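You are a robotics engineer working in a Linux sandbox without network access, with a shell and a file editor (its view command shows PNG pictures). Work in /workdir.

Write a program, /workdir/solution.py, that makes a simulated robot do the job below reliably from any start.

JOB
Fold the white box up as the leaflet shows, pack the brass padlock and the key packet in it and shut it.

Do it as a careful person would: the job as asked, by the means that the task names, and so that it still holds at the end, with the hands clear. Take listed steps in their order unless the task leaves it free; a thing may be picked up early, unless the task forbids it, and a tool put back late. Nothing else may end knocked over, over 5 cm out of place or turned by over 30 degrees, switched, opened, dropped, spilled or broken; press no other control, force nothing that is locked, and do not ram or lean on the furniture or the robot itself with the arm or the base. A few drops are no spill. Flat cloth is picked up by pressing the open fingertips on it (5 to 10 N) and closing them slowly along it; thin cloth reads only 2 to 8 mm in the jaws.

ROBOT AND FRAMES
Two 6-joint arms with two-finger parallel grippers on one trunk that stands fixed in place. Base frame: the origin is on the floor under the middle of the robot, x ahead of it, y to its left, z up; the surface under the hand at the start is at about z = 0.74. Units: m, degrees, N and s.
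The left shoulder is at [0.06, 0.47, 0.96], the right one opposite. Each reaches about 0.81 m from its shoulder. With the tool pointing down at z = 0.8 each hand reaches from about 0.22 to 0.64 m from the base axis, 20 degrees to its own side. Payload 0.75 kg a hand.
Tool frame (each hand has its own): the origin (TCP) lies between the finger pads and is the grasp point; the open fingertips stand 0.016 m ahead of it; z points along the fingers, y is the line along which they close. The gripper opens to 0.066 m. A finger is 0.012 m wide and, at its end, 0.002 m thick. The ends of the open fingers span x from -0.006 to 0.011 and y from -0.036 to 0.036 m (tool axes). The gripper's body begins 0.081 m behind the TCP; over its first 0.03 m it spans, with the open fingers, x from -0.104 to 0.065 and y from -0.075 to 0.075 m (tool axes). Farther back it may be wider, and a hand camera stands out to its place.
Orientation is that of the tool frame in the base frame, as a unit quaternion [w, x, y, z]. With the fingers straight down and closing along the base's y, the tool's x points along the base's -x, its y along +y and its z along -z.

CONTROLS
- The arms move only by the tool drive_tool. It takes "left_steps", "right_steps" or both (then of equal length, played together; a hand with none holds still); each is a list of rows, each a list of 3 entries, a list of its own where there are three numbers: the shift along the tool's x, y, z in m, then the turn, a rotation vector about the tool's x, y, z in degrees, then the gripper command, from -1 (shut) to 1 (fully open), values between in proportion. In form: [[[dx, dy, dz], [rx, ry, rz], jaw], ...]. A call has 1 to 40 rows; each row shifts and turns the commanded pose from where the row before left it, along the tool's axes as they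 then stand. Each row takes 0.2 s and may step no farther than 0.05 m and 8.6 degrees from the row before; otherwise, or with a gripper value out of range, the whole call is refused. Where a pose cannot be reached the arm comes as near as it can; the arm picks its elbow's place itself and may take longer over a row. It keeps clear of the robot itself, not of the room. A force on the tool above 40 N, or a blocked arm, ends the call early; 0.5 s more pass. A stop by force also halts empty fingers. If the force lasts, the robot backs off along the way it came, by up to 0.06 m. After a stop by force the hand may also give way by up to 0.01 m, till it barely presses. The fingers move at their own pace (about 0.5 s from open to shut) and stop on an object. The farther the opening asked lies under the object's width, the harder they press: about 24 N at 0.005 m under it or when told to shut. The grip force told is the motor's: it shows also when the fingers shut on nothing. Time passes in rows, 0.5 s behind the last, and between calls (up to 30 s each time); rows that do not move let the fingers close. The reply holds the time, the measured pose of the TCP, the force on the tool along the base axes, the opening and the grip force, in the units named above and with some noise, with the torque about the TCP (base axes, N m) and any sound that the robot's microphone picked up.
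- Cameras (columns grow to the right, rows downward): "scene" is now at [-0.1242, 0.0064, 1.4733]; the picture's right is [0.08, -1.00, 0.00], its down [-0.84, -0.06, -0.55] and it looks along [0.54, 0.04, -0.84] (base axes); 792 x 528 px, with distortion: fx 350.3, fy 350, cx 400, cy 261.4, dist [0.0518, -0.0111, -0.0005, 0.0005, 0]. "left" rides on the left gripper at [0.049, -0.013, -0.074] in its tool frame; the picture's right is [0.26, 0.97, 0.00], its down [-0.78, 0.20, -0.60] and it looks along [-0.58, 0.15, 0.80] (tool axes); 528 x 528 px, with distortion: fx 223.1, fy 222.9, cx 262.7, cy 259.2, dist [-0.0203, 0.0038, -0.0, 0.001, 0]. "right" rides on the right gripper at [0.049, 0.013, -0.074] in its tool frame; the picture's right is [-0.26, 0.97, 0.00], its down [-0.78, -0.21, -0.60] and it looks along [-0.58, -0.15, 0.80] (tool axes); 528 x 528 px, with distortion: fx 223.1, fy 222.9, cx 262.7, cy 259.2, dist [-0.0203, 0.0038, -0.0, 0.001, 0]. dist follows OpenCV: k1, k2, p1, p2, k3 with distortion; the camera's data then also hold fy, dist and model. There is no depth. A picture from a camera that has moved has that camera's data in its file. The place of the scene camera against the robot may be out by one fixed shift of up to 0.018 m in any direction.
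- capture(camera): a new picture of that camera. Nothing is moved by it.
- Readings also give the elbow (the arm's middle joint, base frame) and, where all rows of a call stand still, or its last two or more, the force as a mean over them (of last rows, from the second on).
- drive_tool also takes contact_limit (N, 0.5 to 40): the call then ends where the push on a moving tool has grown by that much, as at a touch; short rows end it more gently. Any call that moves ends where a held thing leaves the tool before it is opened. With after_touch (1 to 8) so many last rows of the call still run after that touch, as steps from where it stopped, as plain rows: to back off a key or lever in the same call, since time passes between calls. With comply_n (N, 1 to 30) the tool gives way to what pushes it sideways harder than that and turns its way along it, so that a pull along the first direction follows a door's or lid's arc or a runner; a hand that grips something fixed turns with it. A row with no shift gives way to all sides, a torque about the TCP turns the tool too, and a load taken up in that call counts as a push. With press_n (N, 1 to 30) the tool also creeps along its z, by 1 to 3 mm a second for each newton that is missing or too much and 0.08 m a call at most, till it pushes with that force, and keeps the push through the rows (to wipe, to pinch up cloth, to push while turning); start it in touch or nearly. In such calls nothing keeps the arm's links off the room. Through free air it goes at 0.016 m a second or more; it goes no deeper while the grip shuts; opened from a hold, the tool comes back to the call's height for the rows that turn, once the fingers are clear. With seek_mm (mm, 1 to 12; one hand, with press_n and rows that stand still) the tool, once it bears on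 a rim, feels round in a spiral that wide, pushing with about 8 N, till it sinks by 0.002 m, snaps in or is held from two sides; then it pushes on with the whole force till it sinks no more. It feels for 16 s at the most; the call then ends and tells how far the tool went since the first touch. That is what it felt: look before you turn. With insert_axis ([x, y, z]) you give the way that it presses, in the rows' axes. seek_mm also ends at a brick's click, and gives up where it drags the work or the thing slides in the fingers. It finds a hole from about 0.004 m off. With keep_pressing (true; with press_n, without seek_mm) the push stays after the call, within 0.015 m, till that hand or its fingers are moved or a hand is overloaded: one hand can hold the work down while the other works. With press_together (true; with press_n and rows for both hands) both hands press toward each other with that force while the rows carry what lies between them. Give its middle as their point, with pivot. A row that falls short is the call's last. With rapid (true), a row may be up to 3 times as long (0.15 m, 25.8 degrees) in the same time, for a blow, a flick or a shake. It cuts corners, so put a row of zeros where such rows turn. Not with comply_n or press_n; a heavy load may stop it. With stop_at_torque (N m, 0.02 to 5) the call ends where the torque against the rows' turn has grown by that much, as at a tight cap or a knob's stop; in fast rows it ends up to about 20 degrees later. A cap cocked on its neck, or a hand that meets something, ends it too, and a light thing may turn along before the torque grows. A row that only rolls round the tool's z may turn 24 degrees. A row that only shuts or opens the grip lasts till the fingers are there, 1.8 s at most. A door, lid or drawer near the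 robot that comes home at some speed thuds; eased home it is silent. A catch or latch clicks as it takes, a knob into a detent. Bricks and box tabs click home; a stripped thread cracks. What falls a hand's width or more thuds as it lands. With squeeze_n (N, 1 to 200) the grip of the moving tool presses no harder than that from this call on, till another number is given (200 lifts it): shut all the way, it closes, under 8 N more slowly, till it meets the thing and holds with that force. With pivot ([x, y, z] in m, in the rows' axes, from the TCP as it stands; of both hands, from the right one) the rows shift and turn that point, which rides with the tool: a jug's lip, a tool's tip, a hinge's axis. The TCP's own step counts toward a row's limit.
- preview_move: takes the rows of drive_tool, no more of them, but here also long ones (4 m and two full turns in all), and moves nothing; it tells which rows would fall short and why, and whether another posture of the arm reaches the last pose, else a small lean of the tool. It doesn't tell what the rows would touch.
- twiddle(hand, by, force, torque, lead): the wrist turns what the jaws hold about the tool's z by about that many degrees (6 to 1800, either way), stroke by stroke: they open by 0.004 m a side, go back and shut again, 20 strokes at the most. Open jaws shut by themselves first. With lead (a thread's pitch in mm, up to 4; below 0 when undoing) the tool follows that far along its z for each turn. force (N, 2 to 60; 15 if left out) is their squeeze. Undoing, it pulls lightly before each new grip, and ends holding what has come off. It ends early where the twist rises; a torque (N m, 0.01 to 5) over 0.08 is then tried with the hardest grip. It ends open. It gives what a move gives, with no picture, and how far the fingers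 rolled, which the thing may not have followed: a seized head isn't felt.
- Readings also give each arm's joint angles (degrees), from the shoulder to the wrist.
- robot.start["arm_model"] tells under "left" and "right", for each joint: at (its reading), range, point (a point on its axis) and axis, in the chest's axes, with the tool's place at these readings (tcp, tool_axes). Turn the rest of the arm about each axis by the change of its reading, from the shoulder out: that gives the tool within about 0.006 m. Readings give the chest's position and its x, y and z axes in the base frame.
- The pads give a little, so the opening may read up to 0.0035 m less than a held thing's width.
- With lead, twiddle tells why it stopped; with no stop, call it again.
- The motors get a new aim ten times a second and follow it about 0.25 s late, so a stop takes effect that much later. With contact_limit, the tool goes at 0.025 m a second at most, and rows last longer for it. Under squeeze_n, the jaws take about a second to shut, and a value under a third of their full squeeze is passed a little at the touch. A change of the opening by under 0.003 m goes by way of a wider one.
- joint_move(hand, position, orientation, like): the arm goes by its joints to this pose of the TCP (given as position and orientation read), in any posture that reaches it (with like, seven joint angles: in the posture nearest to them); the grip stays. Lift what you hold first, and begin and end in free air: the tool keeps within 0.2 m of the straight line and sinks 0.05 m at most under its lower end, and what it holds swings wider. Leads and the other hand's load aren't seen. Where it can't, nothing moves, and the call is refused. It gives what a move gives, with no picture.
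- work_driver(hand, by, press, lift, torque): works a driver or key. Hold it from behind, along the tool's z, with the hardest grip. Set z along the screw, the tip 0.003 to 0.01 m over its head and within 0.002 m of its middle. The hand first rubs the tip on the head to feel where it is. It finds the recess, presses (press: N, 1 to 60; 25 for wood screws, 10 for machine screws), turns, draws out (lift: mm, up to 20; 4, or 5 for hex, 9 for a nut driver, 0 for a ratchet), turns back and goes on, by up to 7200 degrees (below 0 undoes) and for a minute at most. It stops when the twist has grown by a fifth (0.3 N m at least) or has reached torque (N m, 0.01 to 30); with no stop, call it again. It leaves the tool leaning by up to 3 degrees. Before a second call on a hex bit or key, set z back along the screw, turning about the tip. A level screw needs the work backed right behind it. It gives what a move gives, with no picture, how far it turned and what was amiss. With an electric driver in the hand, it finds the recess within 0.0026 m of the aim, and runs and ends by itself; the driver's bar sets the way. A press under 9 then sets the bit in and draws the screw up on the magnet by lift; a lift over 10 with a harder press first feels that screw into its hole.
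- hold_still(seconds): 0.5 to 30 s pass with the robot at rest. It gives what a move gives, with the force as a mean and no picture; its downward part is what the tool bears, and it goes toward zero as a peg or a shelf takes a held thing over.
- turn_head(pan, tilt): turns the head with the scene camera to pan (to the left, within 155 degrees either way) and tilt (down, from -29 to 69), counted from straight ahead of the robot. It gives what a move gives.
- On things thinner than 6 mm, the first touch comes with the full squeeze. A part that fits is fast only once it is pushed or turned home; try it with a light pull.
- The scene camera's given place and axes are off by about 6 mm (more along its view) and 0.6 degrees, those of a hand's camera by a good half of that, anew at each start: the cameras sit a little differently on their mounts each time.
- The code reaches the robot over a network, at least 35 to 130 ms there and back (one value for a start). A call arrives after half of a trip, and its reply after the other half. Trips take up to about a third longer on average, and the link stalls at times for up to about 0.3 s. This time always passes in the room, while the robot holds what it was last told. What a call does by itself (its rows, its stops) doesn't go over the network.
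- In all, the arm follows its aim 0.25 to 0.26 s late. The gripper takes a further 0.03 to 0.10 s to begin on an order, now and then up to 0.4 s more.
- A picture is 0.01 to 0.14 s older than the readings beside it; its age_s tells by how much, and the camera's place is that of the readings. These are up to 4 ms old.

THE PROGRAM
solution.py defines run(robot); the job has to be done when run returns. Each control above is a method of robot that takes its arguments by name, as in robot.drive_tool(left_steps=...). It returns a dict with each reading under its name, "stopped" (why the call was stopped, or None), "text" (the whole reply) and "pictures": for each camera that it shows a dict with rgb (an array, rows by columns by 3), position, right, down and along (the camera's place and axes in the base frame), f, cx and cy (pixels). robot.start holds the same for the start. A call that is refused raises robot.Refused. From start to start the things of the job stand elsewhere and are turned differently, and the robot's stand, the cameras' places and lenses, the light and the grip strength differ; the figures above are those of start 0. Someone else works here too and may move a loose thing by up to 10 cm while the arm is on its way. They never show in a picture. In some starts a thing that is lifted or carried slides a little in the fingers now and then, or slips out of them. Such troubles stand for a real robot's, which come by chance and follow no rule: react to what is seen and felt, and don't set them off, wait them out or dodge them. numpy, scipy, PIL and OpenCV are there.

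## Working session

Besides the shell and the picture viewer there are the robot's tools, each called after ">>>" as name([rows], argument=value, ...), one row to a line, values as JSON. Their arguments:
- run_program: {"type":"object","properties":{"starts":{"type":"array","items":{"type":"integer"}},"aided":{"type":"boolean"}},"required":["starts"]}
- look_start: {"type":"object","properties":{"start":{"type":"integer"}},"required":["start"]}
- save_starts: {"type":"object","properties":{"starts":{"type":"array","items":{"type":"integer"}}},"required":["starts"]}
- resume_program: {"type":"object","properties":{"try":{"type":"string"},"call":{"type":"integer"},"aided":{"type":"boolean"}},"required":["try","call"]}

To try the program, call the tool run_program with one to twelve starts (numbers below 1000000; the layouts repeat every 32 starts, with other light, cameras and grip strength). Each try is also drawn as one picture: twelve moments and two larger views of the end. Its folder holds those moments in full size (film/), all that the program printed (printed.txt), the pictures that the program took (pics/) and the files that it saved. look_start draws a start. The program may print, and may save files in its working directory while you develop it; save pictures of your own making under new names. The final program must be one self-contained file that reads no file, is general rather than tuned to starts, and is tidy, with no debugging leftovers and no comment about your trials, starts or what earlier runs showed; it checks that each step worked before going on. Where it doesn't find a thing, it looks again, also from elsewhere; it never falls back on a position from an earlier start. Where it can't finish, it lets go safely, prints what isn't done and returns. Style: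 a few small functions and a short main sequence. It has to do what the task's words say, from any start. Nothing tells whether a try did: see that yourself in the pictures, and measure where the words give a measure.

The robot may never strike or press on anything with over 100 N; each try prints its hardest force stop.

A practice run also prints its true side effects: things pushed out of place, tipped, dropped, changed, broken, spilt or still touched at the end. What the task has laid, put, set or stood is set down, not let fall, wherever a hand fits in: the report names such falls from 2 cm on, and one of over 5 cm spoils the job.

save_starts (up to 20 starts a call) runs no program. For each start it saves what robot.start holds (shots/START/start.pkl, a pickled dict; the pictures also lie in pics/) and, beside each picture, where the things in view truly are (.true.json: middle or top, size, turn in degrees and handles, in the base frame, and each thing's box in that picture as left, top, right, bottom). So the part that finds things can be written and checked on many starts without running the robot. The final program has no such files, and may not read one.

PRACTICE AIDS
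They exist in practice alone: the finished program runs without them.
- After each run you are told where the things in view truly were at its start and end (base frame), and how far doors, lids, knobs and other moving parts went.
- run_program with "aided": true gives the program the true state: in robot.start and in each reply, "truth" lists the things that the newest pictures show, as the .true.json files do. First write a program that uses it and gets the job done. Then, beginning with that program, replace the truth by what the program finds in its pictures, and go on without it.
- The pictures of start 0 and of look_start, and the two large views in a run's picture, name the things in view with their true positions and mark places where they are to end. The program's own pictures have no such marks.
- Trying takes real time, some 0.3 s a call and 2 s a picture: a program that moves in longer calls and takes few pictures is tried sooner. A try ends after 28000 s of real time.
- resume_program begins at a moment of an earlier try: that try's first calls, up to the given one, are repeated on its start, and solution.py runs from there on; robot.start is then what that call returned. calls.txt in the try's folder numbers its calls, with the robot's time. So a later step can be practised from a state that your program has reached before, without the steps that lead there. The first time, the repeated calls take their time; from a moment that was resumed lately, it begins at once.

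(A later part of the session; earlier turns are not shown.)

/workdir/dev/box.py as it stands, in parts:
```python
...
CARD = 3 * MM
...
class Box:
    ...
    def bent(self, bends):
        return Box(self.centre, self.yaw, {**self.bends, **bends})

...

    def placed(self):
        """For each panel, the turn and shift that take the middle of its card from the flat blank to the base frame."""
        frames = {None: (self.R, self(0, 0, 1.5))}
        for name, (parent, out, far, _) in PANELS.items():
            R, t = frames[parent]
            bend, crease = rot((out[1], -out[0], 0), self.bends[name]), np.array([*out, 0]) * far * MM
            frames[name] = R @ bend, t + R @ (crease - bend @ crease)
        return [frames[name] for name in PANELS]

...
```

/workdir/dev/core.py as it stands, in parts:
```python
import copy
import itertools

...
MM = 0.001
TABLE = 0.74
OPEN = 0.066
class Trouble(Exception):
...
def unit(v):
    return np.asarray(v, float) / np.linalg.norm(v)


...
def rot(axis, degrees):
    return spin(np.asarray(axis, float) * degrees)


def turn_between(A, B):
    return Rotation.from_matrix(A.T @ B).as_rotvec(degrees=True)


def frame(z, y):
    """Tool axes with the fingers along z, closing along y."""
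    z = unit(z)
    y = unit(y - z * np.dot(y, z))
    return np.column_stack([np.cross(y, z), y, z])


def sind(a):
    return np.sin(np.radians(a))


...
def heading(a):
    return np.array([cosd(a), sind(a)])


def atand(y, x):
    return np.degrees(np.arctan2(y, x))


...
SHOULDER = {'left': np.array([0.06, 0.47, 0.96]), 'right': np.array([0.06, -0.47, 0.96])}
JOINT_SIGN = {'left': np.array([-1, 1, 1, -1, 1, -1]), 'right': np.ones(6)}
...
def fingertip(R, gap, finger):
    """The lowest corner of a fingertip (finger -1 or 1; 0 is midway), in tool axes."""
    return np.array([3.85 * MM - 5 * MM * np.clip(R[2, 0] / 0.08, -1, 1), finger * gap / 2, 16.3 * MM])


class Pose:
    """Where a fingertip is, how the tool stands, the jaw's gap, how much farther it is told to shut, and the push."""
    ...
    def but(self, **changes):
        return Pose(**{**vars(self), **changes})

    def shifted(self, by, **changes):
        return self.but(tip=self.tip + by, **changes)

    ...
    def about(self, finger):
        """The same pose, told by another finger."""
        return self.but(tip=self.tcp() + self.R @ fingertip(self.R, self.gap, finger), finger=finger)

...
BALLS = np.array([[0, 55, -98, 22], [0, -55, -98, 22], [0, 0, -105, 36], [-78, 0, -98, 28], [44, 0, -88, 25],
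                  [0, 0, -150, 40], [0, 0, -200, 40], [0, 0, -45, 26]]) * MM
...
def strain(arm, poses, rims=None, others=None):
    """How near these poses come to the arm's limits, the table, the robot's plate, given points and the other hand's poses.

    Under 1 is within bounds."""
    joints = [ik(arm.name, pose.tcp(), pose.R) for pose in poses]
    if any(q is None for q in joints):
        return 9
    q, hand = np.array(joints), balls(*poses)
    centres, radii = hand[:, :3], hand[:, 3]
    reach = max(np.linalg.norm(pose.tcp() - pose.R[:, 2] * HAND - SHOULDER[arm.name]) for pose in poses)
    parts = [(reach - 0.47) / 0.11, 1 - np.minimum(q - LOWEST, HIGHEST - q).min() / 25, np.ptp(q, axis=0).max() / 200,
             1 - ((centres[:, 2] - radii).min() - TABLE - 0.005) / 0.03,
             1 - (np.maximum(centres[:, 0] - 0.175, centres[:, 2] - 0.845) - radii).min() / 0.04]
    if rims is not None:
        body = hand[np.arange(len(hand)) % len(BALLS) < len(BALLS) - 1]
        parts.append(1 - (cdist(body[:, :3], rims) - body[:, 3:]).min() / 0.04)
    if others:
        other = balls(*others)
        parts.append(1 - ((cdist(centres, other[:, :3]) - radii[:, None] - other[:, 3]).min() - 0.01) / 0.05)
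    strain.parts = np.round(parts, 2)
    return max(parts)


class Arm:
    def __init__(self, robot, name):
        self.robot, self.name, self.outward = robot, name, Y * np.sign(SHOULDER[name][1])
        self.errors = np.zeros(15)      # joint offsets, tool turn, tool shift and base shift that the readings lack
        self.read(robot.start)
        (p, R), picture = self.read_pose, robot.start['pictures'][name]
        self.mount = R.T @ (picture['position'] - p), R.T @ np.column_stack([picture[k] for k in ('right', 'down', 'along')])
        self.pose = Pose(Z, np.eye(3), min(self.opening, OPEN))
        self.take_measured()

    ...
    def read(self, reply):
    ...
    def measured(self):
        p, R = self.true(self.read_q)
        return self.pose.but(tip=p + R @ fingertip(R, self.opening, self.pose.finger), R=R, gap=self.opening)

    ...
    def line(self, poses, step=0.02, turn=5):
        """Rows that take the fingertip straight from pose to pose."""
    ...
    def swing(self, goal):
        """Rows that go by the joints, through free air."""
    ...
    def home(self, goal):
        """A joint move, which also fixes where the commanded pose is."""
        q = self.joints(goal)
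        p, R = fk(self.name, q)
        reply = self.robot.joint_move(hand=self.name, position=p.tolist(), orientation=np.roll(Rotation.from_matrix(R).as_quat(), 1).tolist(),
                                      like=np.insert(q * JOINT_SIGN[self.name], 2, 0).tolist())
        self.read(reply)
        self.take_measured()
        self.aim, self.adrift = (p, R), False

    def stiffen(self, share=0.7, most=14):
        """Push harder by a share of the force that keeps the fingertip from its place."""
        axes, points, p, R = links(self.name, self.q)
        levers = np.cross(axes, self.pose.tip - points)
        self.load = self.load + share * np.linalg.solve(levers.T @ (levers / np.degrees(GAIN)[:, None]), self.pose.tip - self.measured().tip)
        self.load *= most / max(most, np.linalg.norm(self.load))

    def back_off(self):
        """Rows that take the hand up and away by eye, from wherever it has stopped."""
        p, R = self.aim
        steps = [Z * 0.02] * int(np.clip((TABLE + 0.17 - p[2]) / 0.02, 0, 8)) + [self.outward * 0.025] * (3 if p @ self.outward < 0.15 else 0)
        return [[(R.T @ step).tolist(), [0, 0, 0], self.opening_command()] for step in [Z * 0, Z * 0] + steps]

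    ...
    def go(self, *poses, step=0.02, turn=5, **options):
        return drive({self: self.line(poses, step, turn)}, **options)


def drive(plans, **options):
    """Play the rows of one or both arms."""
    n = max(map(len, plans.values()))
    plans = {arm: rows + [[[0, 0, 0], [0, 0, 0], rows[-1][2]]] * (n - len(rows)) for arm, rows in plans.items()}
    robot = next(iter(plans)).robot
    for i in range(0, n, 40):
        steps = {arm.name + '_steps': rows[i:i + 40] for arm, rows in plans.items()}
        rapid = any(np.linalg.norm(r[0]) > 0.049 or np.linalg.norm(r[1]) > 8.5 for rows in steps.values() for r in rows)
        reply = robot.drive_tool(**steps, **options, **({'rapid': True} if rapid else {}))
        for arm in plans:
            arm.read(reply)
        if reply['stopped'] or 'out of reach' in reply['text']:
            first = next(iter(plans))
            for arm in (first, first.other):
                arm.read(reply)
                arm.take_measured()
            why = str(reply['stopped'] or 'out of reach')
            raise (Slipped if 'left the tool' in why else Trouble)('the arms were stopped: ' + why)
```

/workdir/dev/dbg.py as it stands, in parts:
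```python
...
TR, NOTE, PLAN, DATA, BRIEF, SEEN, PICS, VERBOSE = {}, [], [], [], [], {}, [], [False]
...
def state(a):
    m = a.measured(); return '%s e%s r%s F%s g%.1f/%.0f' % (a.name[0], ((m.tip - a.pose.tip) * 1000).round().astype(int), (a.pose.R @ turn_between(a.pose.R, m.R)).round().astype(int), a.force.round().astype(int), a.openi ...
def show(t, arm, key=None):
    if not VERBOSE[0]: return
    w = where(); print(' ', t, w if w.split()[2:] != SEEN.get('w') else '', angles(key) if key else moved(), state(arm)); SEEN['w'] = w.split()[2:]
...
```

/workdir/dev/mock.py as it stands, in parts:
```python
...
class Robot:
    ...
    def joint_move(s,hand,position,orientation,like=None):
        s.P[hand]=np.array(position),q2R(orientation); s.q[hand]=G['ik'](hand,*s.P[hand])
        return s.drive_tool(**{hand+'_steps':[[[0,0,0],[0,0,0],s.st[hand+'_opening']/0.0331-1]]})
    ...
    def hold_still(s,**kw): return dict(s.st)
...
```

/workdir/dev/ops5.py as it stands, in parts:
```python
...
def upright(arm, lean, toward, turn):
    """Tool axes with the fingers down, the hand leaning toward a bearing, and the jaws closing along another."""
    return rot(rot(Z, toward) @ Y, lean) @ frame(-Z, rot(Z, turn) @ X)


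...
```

```bash
cd /workdir && cat > dev/ops.py <<'E'


# ---------------------------------------------------------------- moving about

def easiest(arm, options, way=lambda option: option, rims=None, others=None, upright=0.3):
    """The option whose way (a list of poses) strains the arm least and, where that is little, leans and turns least."""
    def cost(option):
        poses = way(option)
        return (max(strain(arm, poses[::max(1, len(poses) // 4)] + poses[-1:], rims, others), 0.5)
                + upright * np.arccos(min(1, -poses[0].R[2, 2])) + np.linalg.norm(turn_between(arm.pose.R, poses[0].R)) / 3000)
    best = min(options, key=cost)
    PLAN.append('%s%.2f' % (arm.name[0], strain(arm, way(best), rims, others)) + ('' if strain.parts.max() < 0.9 else str(strain.parts.round(1))))  #dbg
    return best


def travel(*moves, clear=0.1):
    """Take each (arm, pose) there through free air. A hand that has to turn does so on its own side."""
    plans = {}
    for arm, goal in moves:
        arm.load = np.zeros(3)
        here, there = (pose.shifted(Z * max(0, TABLE + clear - pose.tip[2]), push=(0, 0, 0)) for pose in (arm.pose, goal))
        turns = np.linalg.norm(turn_between(here.R, there.R)) > 30
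        away, back = (pose.shifted(turns * (arm.outward * np.clip(0.14 - pose.tip @ arm.outward, 0, 0.1)
                                            + X * (np.clip(pose.tip[0], 0.33, 0.41) - pose.tip[0]))) for pose in (here, there))
        plans[arm] = arm.line([here, away], step=0.035) + arm.swing(back) + arm.line([there], step=0.035)
    drive(plans)
    for arm, _ in moves:
        if arm.adrift or np.linalg.norm(arm.measured().tip - arm.pose.tip) > 0.006:
            log('  rehome', arm.adrift, state(arm))  #dbg
            arm.home(arm.pose)
    if any(np.linalg.norm(arm.pose.tip - goal.tip) > 0.001 for arm, goal in moves):
        drive({arm: arm.line([goal], step=0.025) for arm, goal in moves})


def regain(arms):
    """After a stop: let go, take both hands out of the work and fix where they are told to be."""
    for _ in range(3):
        with contextlib.suppress(Trouble):
            drive({arm: arm.back_off() for arm in arms}, squeeze_n=200)
            break
    for arm in arms:
        with contextlib.suppress(Trouble):
            arm.read(arm.robot.hold_still(seconds=0.5))
            arm.home(arm.measured().but(push=(0, 0, 0), bite=0))


def leaning(lean, toward, jaws):
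    """Tool axes with the fingers down, the hand leaning toward a bearing, and the jaws closing along another."""
    return rot(rot(Z, toward) @ Y, lean) @ frame(-Z, rot(Z, jaws) @ X)


def from_shoulder(arm, place, leans):
    """Tool axes for a hand that leans toward its shoulder, or a little aside of it."""
    to = SHOULDER[arm.name] - place
    return [leaning(lean, toward, toward + jaws) for lean in leans
            for toward in atand(to[1], to[0]) + np.array([-40, -20, 0, 20, 40]) for jaws in (0, 90, 180, 270)]


def drag(arm, box, goal):
    """Press the fingertips on the middle of the blank and draw it toward the goal. It follows most of the way."""
    by = goal.centre - box.centre
    by *= min(1.2, 0.12 / np.linalg.norm(by))
    place = box(0, 50, 3) - by * 0.15
    here, there = easiest(arm, ([Pose(place + by * t, R, 0.03) for t in (0, 1)] for R in from_shoulder(arm, place, (15, 30, 45))), rims=box.rims())
    travel((arm, here.shifted(Z * 0.012)))
    arm.go(here, here.but(push=-7 * Z), there.but(push=2.5 * unit(by) - 7 * Z), there, there.shifted(Z * 0.02), step=0.01)


def wall_grip(box, side, along, flip, lean):
    """A pose with the open jaws round a standing side."""
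    out = box.x * side
    return Pose(box(87 * side, along, 28), rot(out, lean) @ frame(-Z, out * flip), 0.046)


def gripped(pose):
    return pose.but(gap=CARD, bite=0.01)


def slide(arms, box, goal):
    """Take a standing side and slide the box to the goal."""
    ways = [[wall_grip(b, side, along, flip, lean) for b in (box, goal)] for side in box.standing()
            for along in (-30, 0, 30) for flip in (1, -1) for lean in range(-40, 41, 10)]
    rims = np.vstack([box.rims(), goal.rims()])
    arm, (here, there) = min(((arm, easiest(arm, ways, rims=rims)) for arm in arms), key=lambda pair: strain(*pair, rims))
    travel((arm, here), (arm.other, aside(arm.other)))
    arm.go(*[gripped(here)] * 3, gripped(there), step=0.012, turn=3, squeeze_n=200)
    arm.go(there, there, there.shifted(Z * 0.06))


def aside(arm):
    """The hand as it stands, but out of the other's way."""
    return arm.pose.shifted(arm.outward * max(0, 0.27 - arm.pose.tip @ arm.outward))


# ---------------------------------------------------------------- folding

def hold_down(arm, places, rims, way):
    """Pin the card with the shut fingertips on one of these places, while the other hand comes to the start of its way."""
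    pose = easiest(arm, (Pose(place, R) for place in places for R in from_shoulder(arm, place, (25, 35, 45))),
                   lambda pose: [pose], rims, way[::3] + way[-1:], 0.1)
    travel((arm, pose.shifted(Z * 0.012)), (arm.other, way[0]))
    arm.go(pose, pose.but(push=-18 * Z), step=0.006)


def braced(arm, poses, step=0.01, most=22):
    """One hand goes through these poses while the other, which pins the card, leans against its push."""
    plans = {arm: [], arm.other: []}
    down = min(most, 28 - np.linalg.norm(arm.other.force) - arm.other.pose.push[2])
    for pose in poses:
        plans[arm] += arm.line([pose], step)
        pin = arm.other.pose.but(push=[*pose.push[:2] * -0.5, -down])
        plans[arm.other] += arm.other.line([pin] * (len(plans[arm]) - len(plans[arm.other])))
    drive(plans)


class Across:
    """Poses with the jaws across a crease. Places are in mm and pushes in N, as (outward, upward) from the crease."""

    def __init__(self, place, out, flip, lean):
        self.place, self.out, self.flip, self.plane = place, out, flip, np.column_stack([out, Z])
        self.axis, self.R = np.cross(out, Z), rot(out, lean) @ frame(-Z, -out * flip)

    def __call__(self, tip, roll=-6, push=(0, 0), gap=66):
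        """The pose of the outer fingertip."""
        return Pose(self.place + self.plane @ tip * MM, rot(self.axis, roll) @ self.R, gap * MM, -self.flip, 0, self.plane @ push)

    def inner(self, tip, roll=-42, push=(0, 0), gap=0):
        """The pose of the inner fingertip."""
        return self(tip, roll, push, gap).but(finger=self.flip)

    def moved(self, by):
        other = copy.copy(self)
        other.place = self.place + by
        return other

    def tip(self, arm):
        return (arm.measured().tip - self.place) @ self.plane / MM

    def nudge(self, length, force):
        """Down on the table beside a flap, and against its edge."""
        return [self((length + 10, 14)), self((length + 10, -1.5)), self((length + 9, -1.5), push=(0, -4)),
                self((length, -1.5), push=(-4, -4)), self((length, -1.5), push=(-force, -4))]

    def sweep(self, lengths, width, angles, force=7):
        """The finger's pad lifts a flap by its edge, slips under it and takes it over with its tip.

        Of a double crease the outer one gives way while the pad overhangs, and the inner one after that."""
        poses = []
        for a in angles:
            roll = np.interp(a, (32, 46, 76, 86), (-6, 12, 12, -10)) if len(lengths) > 1 else -6
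            slipped, link = np.interp(a, (35, 80), (0, 11)), np.interp(a, (0, 32, 82, 180), (0, 16, 16, 114))
            edge = sum(lengths[:-1]) * heading(link) + lengths[-1] * heading(a) + 1.5 * heading(a - 90)
            bending = width * np.interp(a / len(lengths), (0, 13, 150), (0, 0.95, 1.2)) / (sum(lengths) - slipped)
            push = bending * heading(a + 90) - np.interp(a, (45, 80), (force, 1)) * heading(a)
            poses.append(self(edge - slipped * heading(max(a, 90 + roll)), roll, push))
        return poses


def acrosses(places, out, leans=range(-40, 41, 10)):
    return [Across(place, out, flip, lean) for place in places for flip in (1, -1) for lean in leans]


def beside(at, pin):
    """The same way across a crease, nearly in line with the pin."""
    return at.moved(at.axis * 0.85 * ((pin - at.place) @ at.axis))


def start_flap(arm, at, lengths, width, first):
    """A slow stroke, aimed at the pin, leaves a flat flap's edge a little off the table, so that the next gets a sure hold."""
    length = sum(lengths)
    for force in (13, 15, 16):
        aimed = beside(at, arm.other.pose.tip)
        braced(arm, aimed.nudge(length, force))
        off = at.out * np.clip(aimed.tip(arm)[0] + 1 - length, -8, 5) * MM
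        at, aimed = at.moved(off), aimed.moved(off)
        braced(arm, aimed.sweep(lengths, width, np.arange(2, first + 0.1, len(lengths)), force))
        BRIEF.append('off %.0f 1st(%.0f %s)' % (off @ at.out / MM, np.linalg.norm(aimed.tip(arm)) - length, moved()))  #dbg
        braced(arm, aimed.sweep(lengths, width, [first], 2) + aimed.nudge(length, 0)[:1] + at.nudge(length, width / 18)
               + at.sweep(lengths, width, np.linspace(6, first + 6, 6), width / 18))
        BRIEF.append('2nd(%.0f %s)' % (np.linalg.norm(at.tip(arm)) - length, moved()))  #dbg
        if np.linalg.norm(at.tip(arm)) > length - 9:
            return at
        braced(arm, at.sweep(lengths, width, [first], 0))
    raise Trouble('a flap would not lift')


def crease(arm, box, bend, places, out, lengths, width, top, pins, extra=0, seconds=4):
    """While the other hand pins the blank, fold a flap far over from its present bend, so that it springs back to upright."""
    def way(at):
        down = at.nudge(sum(lengths), 0)[:2]
        return beside(at, pins[0]).nudge(sum(lengths), 0)[:2] + down + at.sweep(lengths, width, np.linspace(20, top, 5))
    first = 12 + 13 * len(lengths)
    at = easiest(arm, acrosses(places, out), way, box.rims(), [Pose(pins[0], leaning(40, 90 * arm.other.outward[1], 0))])
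    hold_down(arm.other, pins, box.rims(), way(at) + [way(at)[-1].shifted(-out * 0.03)])
    if bend < 25:
        at = start_flap(arm, at, lengths, width, first)
    poses = at.sweep(lengths, width, np.arange(top, first + 9 if bend < 25 else 10, -8)[::-1])
    braced(arm, poses)
    BRIEF.append('%s %s' % (moved(), at.tip(arm).round()))  #dbg
    for push in np.arange(5, extra + 1, 3):
        if np.linalg.norm(arm.force) < 32 and atand(*at.tip(arm)[::-1]) < top + 2:
            arm.go(poses[-1].but(push=poses[-1].push - Z * push))
    for _ in range(2 * (top > 150)):
        arm.stiffen()
        arm.go(poses[-1])
    arm.robot.hold_still(seconds=seconds)
    arm.load = np.zeros(3)
    BRIEF.append('held %s %s F%s' % (moved(), at.tip(arm).round(), arm.force.round()))  #dbg
    back = [pose.but(push=(0, 0, 0)) for pose in at.sweep(lengths, width, top * np.array([0.92, 0.8, 0.7, 0.58]))]
    braced(arm, back + [back[-1].shifted(out * 0.015 + Z * 0.02)], 0.02)


def raise_side(arm, box, side):
    crease(arm, box, box.bends['side', side], [box(86.5 * side, y, 1.5) for y in (35, 50)], box.x * side, [53], 137, 148,
           [box(-20 * side, -y, 3) for y in (15, 25)], 23, 10)


def crease_wing(arm, box, side):
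    crease(arm, box, box.bends['wing', side], [box(82 * side, 224, 1.5)], box.x * side, [44.6], 119, 160,
           [box(-25 * side, y, 3) for y in (178, 184)])


def crease_flap(arm, box):
    """The flap is left short of square, so that it presses on the front wall and keeps the lid shut."""
    crease(arm, box, box.bends['flap'], [box(0, 257.5, 1.5)], box.y, [44.1], 155, 112, [box(0, y, 3) for y in (150, 160)], 0, 1)


def fold_ear(arm, box, side, end):
    """While the other hand holds the side, one finger takes its ear round, and the jaws pinch it."""
    def way(flip, lean):
        R = rot(box.x, -lean * end) @ frame(-Z, -box.x * side * flip)
        return [Pose(box((86.5 - u) * side, (68.3 + v) * end, 36), R, g * MM, flip) for u, v, g in (
            (-36 - 20 * splayed, 30, 0), (-8, 36, 0), (14, 36, 24), (32, 22, 52), (38, 0, 52), (36, -18, 52), (25 + gap / 2, -32, 52), (gap - 1.5, -32, gap))]
    gap, splayed = 17.5 if box.bends['ear', side, end] < 70 else 15, box.bends['ear', side, end] < -28
    grips = [wall_grip(box, side, -12 * end, flip, lean * end * side) for flip in (1, -1) for lean in (25, 30, 35, 40)]
    poses = easiest(arm, (way(flip, lean) for flip in (1, -1) for lean in (20, 25, 30, 35)), others=grips[2:3])
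    grip = easiest(arm.other, grips, lambda grip: [grip], others=poses)
    travel((arm.other, grip), (arm, poses[0]))
    arm.other.go(*[gripped(grip)] * 3, squeeze_n=200)
    arm.go(*poses[1:-1], step=0.012)
    arm.go(poses[-1])
    arm.robot.hold_still(seconds=3)
    show('pinched', arm)  #dbg
    arm.go(*poses[-2:-6:-1], step=0.015)
    arm.other.go(grip, grip)


def sliding(arm, poses):
    """A braced move in which card slides between the jaws, so that it goes on where it is taken for a lost hold."""
    for way in (poses, poses[-1:], poses[-1:]):
        with contextlib.suppress(Slipped):
            return braced(arm, way, 0.01, 16)


def roll_front(arm, box):
    """One finger stands the front wall up and rolls the inner wall over the ears. The other backs it until the tabs click."""
    def way(at):
        poses = [at.inner((128, 14)), at.inner((122, 3)), at.inner((104, 3), push=(-3, 0))]
        poses += [at.inner(far * heading(a), -42, 1.8 * heading(a + 90) - pull * heading(a), gap) for a, far, pull, gap in (
            (15, 102, 3, 0), (30, 98, 2, 0), (50, 94, 1, 0), (70, 91, 0, 0), (88, 89, 0, 20), (106, 88, 0, 44))]
        poses += [at.inner((0, 53) + far * heading(a), roll, 4 * heading(a + 90), gap) for a, far, roll, gap in ((135, 40, -38, 56), (152, 43, -30, 52))]
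        return poses + [at((1.5, z), roll, push, gap) for z, roll, push, gap in (
            (44, -22, (-5, -2), 47), (42, -11, (-4, -3), 43), (39, -3, (-3, -4), 43), (32, 0, (-3, -5), 43), (9, 1, (-3, -5), 43))]
    crease(arm, box, 0, [box(0, -124.7, 1.5)], -box.y, [6.8, 51.1], 170, 64, [box(0, y, 3) for y in (35, 50)], 0, 0.5)
    poses = easiest(arm, map(way, acrosses([box(0, -71.6, 1.5)], -box.y, (-10, 0, 10))), others=[arm.other.pose])
    travel((arm, poses[0]))
    show('creased', arm)  #dbg
    braced(arm, poses[1:13], 0.01, 16)
    show('over', arm)  #dbg
    sliding(arm, poses[13:])
    show('down', arm)  #dbg
    last = poses[-1].about(0)
    tight = last.but(tip=box(0, -68.2, 11), gap=0.01, bite=0.01, push=2 * Z)
    sliding(arm, [last.but(push=Z * 0)] + [last.toward(tight, t).but(bite=0.008) for t in (0.25, 0.5, 0.75)] + [tight])
    show('tight', arm)  #dbg
    low = tight.shifted(-Z * 0.006, push=-4 * Z)
    for squeeze, way in ((200, [tight] * 6), (5, [tight.but(push=(0, 0, 0))] * 2), (5, [tight.shifted(-Z * 0.003, push=-3 * Z), low]), (3, [low] * 3)):
        arm.go(*way, step=0.001, squeeze_n=squeeze)
        show('sq%d' % squeeze, arm, ['F', 'T', 'I'])  #dbg
    free = tight.but(gap=0.024, bite=0, push=(0, 0, 0))
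    arm.go(free, free, free.shifted(Z * 0.06), squeeze_n=200)
    top = free.but(tip=box(0, -66.5, 58), gap=0)
    arm.go(top.shifted(Z * 0.012), top.shifted(Z * 0.012))
    for push in (0, 8, 16, 22):
        arm.go(*[top.but(push=-push * Z)] * 2)
    arm.go(top, top.shifted(Z * 0.02))
    show('pressed', arm, ['F', 'T', 'I'])  #dbg


def lifting(at, start):
    """The shut fingers come in under the lid's end, which stands at this angle, and take it up with the back wall."""
    poses = [at.inner(186 * heading(start) + (u, -14)) for u in (50, 0)]
    poses += [at.inner(186 * heading(a) - (4, 14), push=heading(a + 90)) for a in np.linspace(start + 3, 62, 6)]
    return poses + [at.inner(far * heading(a), push=1.4 * heading(a + 90)) for a, far in ((76, 158), (92, 148))]


def raise_lid(arm, box):
    """A first stroke on the flap leaves the lid's end off the table, and a second stands the back wall up."""
    def first(at):
        poses = [at.inner((232, 14)), at.inner((222, 4))]
        poses += [at.inner(190.5 * heading(a), push=heading(a + 90) - pull * heading(a)) for a, pull in ((1.2, 4), (6, 4), (15, 3), (24, 2), (33, 2), (42, 2))]
        return poses + [at.inner(far * heading(a)) for a, far in ((30, 193), (18, 200), (8, 225))]

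    def way(at):
        return first(at) * (box.lid_slope() < 8) + lifting(at, max(5.5, box.lid_slope() - 6))
    at = easiest(arm, acrosses([box(0, 71.6, 1.5)], box.y, (-20, -10, 0, 10, 20)), way)
    hold_down(arm.other, [box(0, y, 3) for y in (0, 10)], np.vstack([box.rims(), box.bent({'back': 85, 'lid': 15}).rims()]), way(at))
    braced(arm, way(at)[1:], 0.015, 16)
    show('up', arm)  #dbg
    arm.robot.hold_still(seconds=2)
    braced(arm, [pose.but(push=(0, 0, 0)) for pose in lifting(at, 30)[-2::-1]], 0.025, 16)


def shut_lid(arm, box):
    """One hand brings the lid over and backs the box, while the other pushes the flap in behind the front wall."""
    def way(at):
        poses = lifting(at, box.lid_slope() - 8)
        poses += [at.inner((0, 53) + far * heading(a), -42, 2.5 * heading(a + 90), gap) for a, far, gap in ((110, 75, 20), (127, 60, 50), (140, 54, 62))]
        return poses + [at((1.5, 42), roll, push, gap) for roll, push, gap in (
            (-42, (-3, -2), 58), (-35, (-2, -3), 60), (-28, (-4, -5), 60), (-21, (-4, -7), 60), (-13, (-2, -8), 60))]

    def pusher(at):
        return [at.inner((-5, 66), -52), at.inner((-5, 54), -52, (0, -16))] + [
            at.inner((u, 57.5), -22, (-push, 0)) for u, push in ((45, 0), (12, 3), (2, 4), (-9, 4))]
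    poses = easiest(arm, map(way, acrosses([box(0, 71.6, 1.5)], box.y, (-20, -10, 0, 10))))
    at = easiest(arm.other, acrosses([box(0, -71.6, 1.5)], -box.y, (-20, -10, 0, 10, 20)), pusher, others=poses[-4:])
    stop, push = pusher(at)[:2], pusher(at)[2:]
    travel((arm, poses[0]), (arm.other, stop[0]))
    arm.other.go(stop[1].but(push=(0, 0, 0)), stop[1], step=0.006)
    for i, j in ((1, 8), (8, 10), (10, 11), (11, 12), (12, 13), (13, 14)):
        arm.go(*poses[i:j], step=0.02 if i == 1 else 0.012, turn=3)
        show('s%d' % j, arm)  #dbg
    poses = poses[6:]
    arm.other.go(stop[1].but(push=(0, 0, 0)), stop[0].shifted(-box.y * 0.05), push[0])
    arm.go(poses[8], turn=3)
    show('s9', arm)  #dbg
    arm.other.go(push[1], step=0.008)
    show('p1', arm.other)  #dbg
    drive({arm: arm.line([poses[8].but(push=poses[9].push)] * 2), arm.other: arm.other.line(push[2:3], 0.006)})
    show('p2', arm.other)  #dbg
    arm.other.go(push[3], step=0.006)
    show('p3', arm.other)  #dbg
    arm.go(poses[9], turn=2)
    show('d1', arm)  #dbg
    arm.go(poses[10], turn=2)
    show('d2', arm)  #dbg
    arm.other.go(push[1].shifted(Z * 0.005, push=(0, 0, 0)), push[0].shifted(Z * 0.02))
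    show('away', arm.other)  #dbg
    arm.go(poses[11], turn=2)
    show('d3', arm)  #dbg
    top = at.inner((-22, 56), -22, (0, -10))
    arm.other.go(top.shifted(Z * 0.03, push=(0, 0, 0)), top, top)
    show('press', arm.other)  #dbg
    arm.robot.hold_still(seconds=5)
    arm.go(arm.pose.shifted(Z * 0.01 + box.y * 0.008, push=(0, 0, 0)), arm.pose.shifted(Z * 0.07 + box.y * 0.02, push=(0, 0, 0)))
    arm.other.go(top.shifted(Z * 0.005, push=(0, 0, 0)), top.shifted(Z * 0.06, push=(0, 0, 0)), step=0.008)


# ---------------------------------------------------------------- carrying

def grasp(place, yaw, lean, tilt):
    """A pose with the open jaws round a thing, closing along a bearing."""
    jaw = rot(Z, yaw) @ X
    return Pose(place + Z * (0.004 + 0.03 * abs(sind(tilt))), rot(np.cross(Z, jaw), tilt) @ rot(jaw, lean) @ frame(-Z, jaw), OPEN)


def plan_carry(arm, place, yaw, goal, goal_yaws, rims):
    """Where to take hold of a thing and where to let go. It is taken squarely where that is in reach."""
    for skews, tilts in (((0,), (0,)), ((-15, 0, 15), (-10, 0, 10)), ((-30, 30), (-14, 0, 14))):
        way = easiest(arm, ([grasp(place, yaw + flip + skew, lean, tilt), grasp(goal, goal_yaw, lean, tilt)] for skew in skews for tilt in tilts
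                            for flip in (0, 180) for lean in range(-45, 46, 9) for goal_yaw in goal_yaws), rims=rims)
        if strain(arm, way, rims) < 0.9:
            break
    return way


def carry(arm, here, there, high):
    """Take hold of a thing, carry it so high over the table, and set it down."""
    def holding(pose):
        return pose.but(gap=0.04, bite=0.04)
    arm.go(here, *[holding(here)] * 3, squeeze_n=200)
    log('  grip', state(arm))  #dbg
    if not 0.027 < arm.opening < 0.05:
        raise Trouble('the jaws did not get the thing')
    arm.go(*(holding(pose.shifted(Z * high)) for pose in (here, there)), holding(there))
    free = there.but(gap=arm.opening + 0.014)
    arm.go(free, free, free.shifted(Z * 0.07))
E
python3 - <<'E'
s=open('/workdir/dev/box.py').read()
s=s.replace('''    def placed(self):''','''    def standing(self):
        return [side for side in (1, -1) if self.bends['side', side] > 72]

    def lid_slope(self):
        """How high the lid's end stands, seen from the back wall's foot."""
        return self.bends['back'] + 0.7 * self.bends['lid']

    def placed(self):''')
open('/workdir/dev/box.py','w').write(s)
s=open('/workdir/dev/core.py').read()
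s=s.replace("import copy\n","import contextlib\nimport copy\n")
s=s.replace('''        reply = self.robot.joint_move(hand=self.name, position=p.tolist(), orientation=np.roll(Rotation.from_matrix(R).as_quat(), 1).tolist(),
                                      like=np.insert(q * JOINT_SIGN[self.name], 2, 0).tolist())
        self.read(reply)
''','''        try:
            self.read(self.robot.joint_move(hand=self.name, position=p.tolist(), orientation=np.roll(Rotation.from_matrix(R).as_quat(), 1).tolist(),
                                            like=np.insert(q * JOINT_SIGN[self.name], 2, 0).tolist()))
        except self.robot.Refused as why:
            raise Trouble(f'a joint move was refused: {why}')
''')
s=s.replace('''        for arm in plans:
            arm.read(reply)
        if reply['stopped']''','''        for arm in plans:
            arm.read(reply)
            arm.clicks += reply['text'].count('click')
        if reply['stopped']''')
s=s.replace("        self.read(robot.start)\n        (p, R)","        self.clicks = 0\n        self.read(robot.start)\n        (p, R)")
s=s.replace('''    if rims is not None:
        body = hand[np.arange(len(hand)) % len(BALLS) < len(BALLS) - 1]
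        parts.append(1 - (cdist(body[:, :3], rims) - body[:, 3:]).min() / 0.04)
''','''    body = hand[np.arange(len(hand)) % len(BALLS) < len(BALLS) - 1]
    for points in (arm.leaflet, rims):
        if points is not None:
            parts.append(1 - (cdist(body[:, :3], points) - body[:, 3:]).min() / 0.04)
''')
s=s.replace("        self.clicks = 0\n","        self.clicks, self.leaflet = 0, None\n")
s=s.replace("    strain.parts = np.round(parts, 2)\n","    strain.parts = np.round(parts, 2)  #dbg\n")
open('/workdir/dev/core.py','w').write(s)
E
grep -n "heard" runs/064_start23/printed.txt | head; grep -n "click" runs/0[67]*/printed.txt | head -20
```

```text
7:  ! 253.2 heard: click, click
runs/064_start23/printed.txt:7:  ! 253.2 heard: click, click
```

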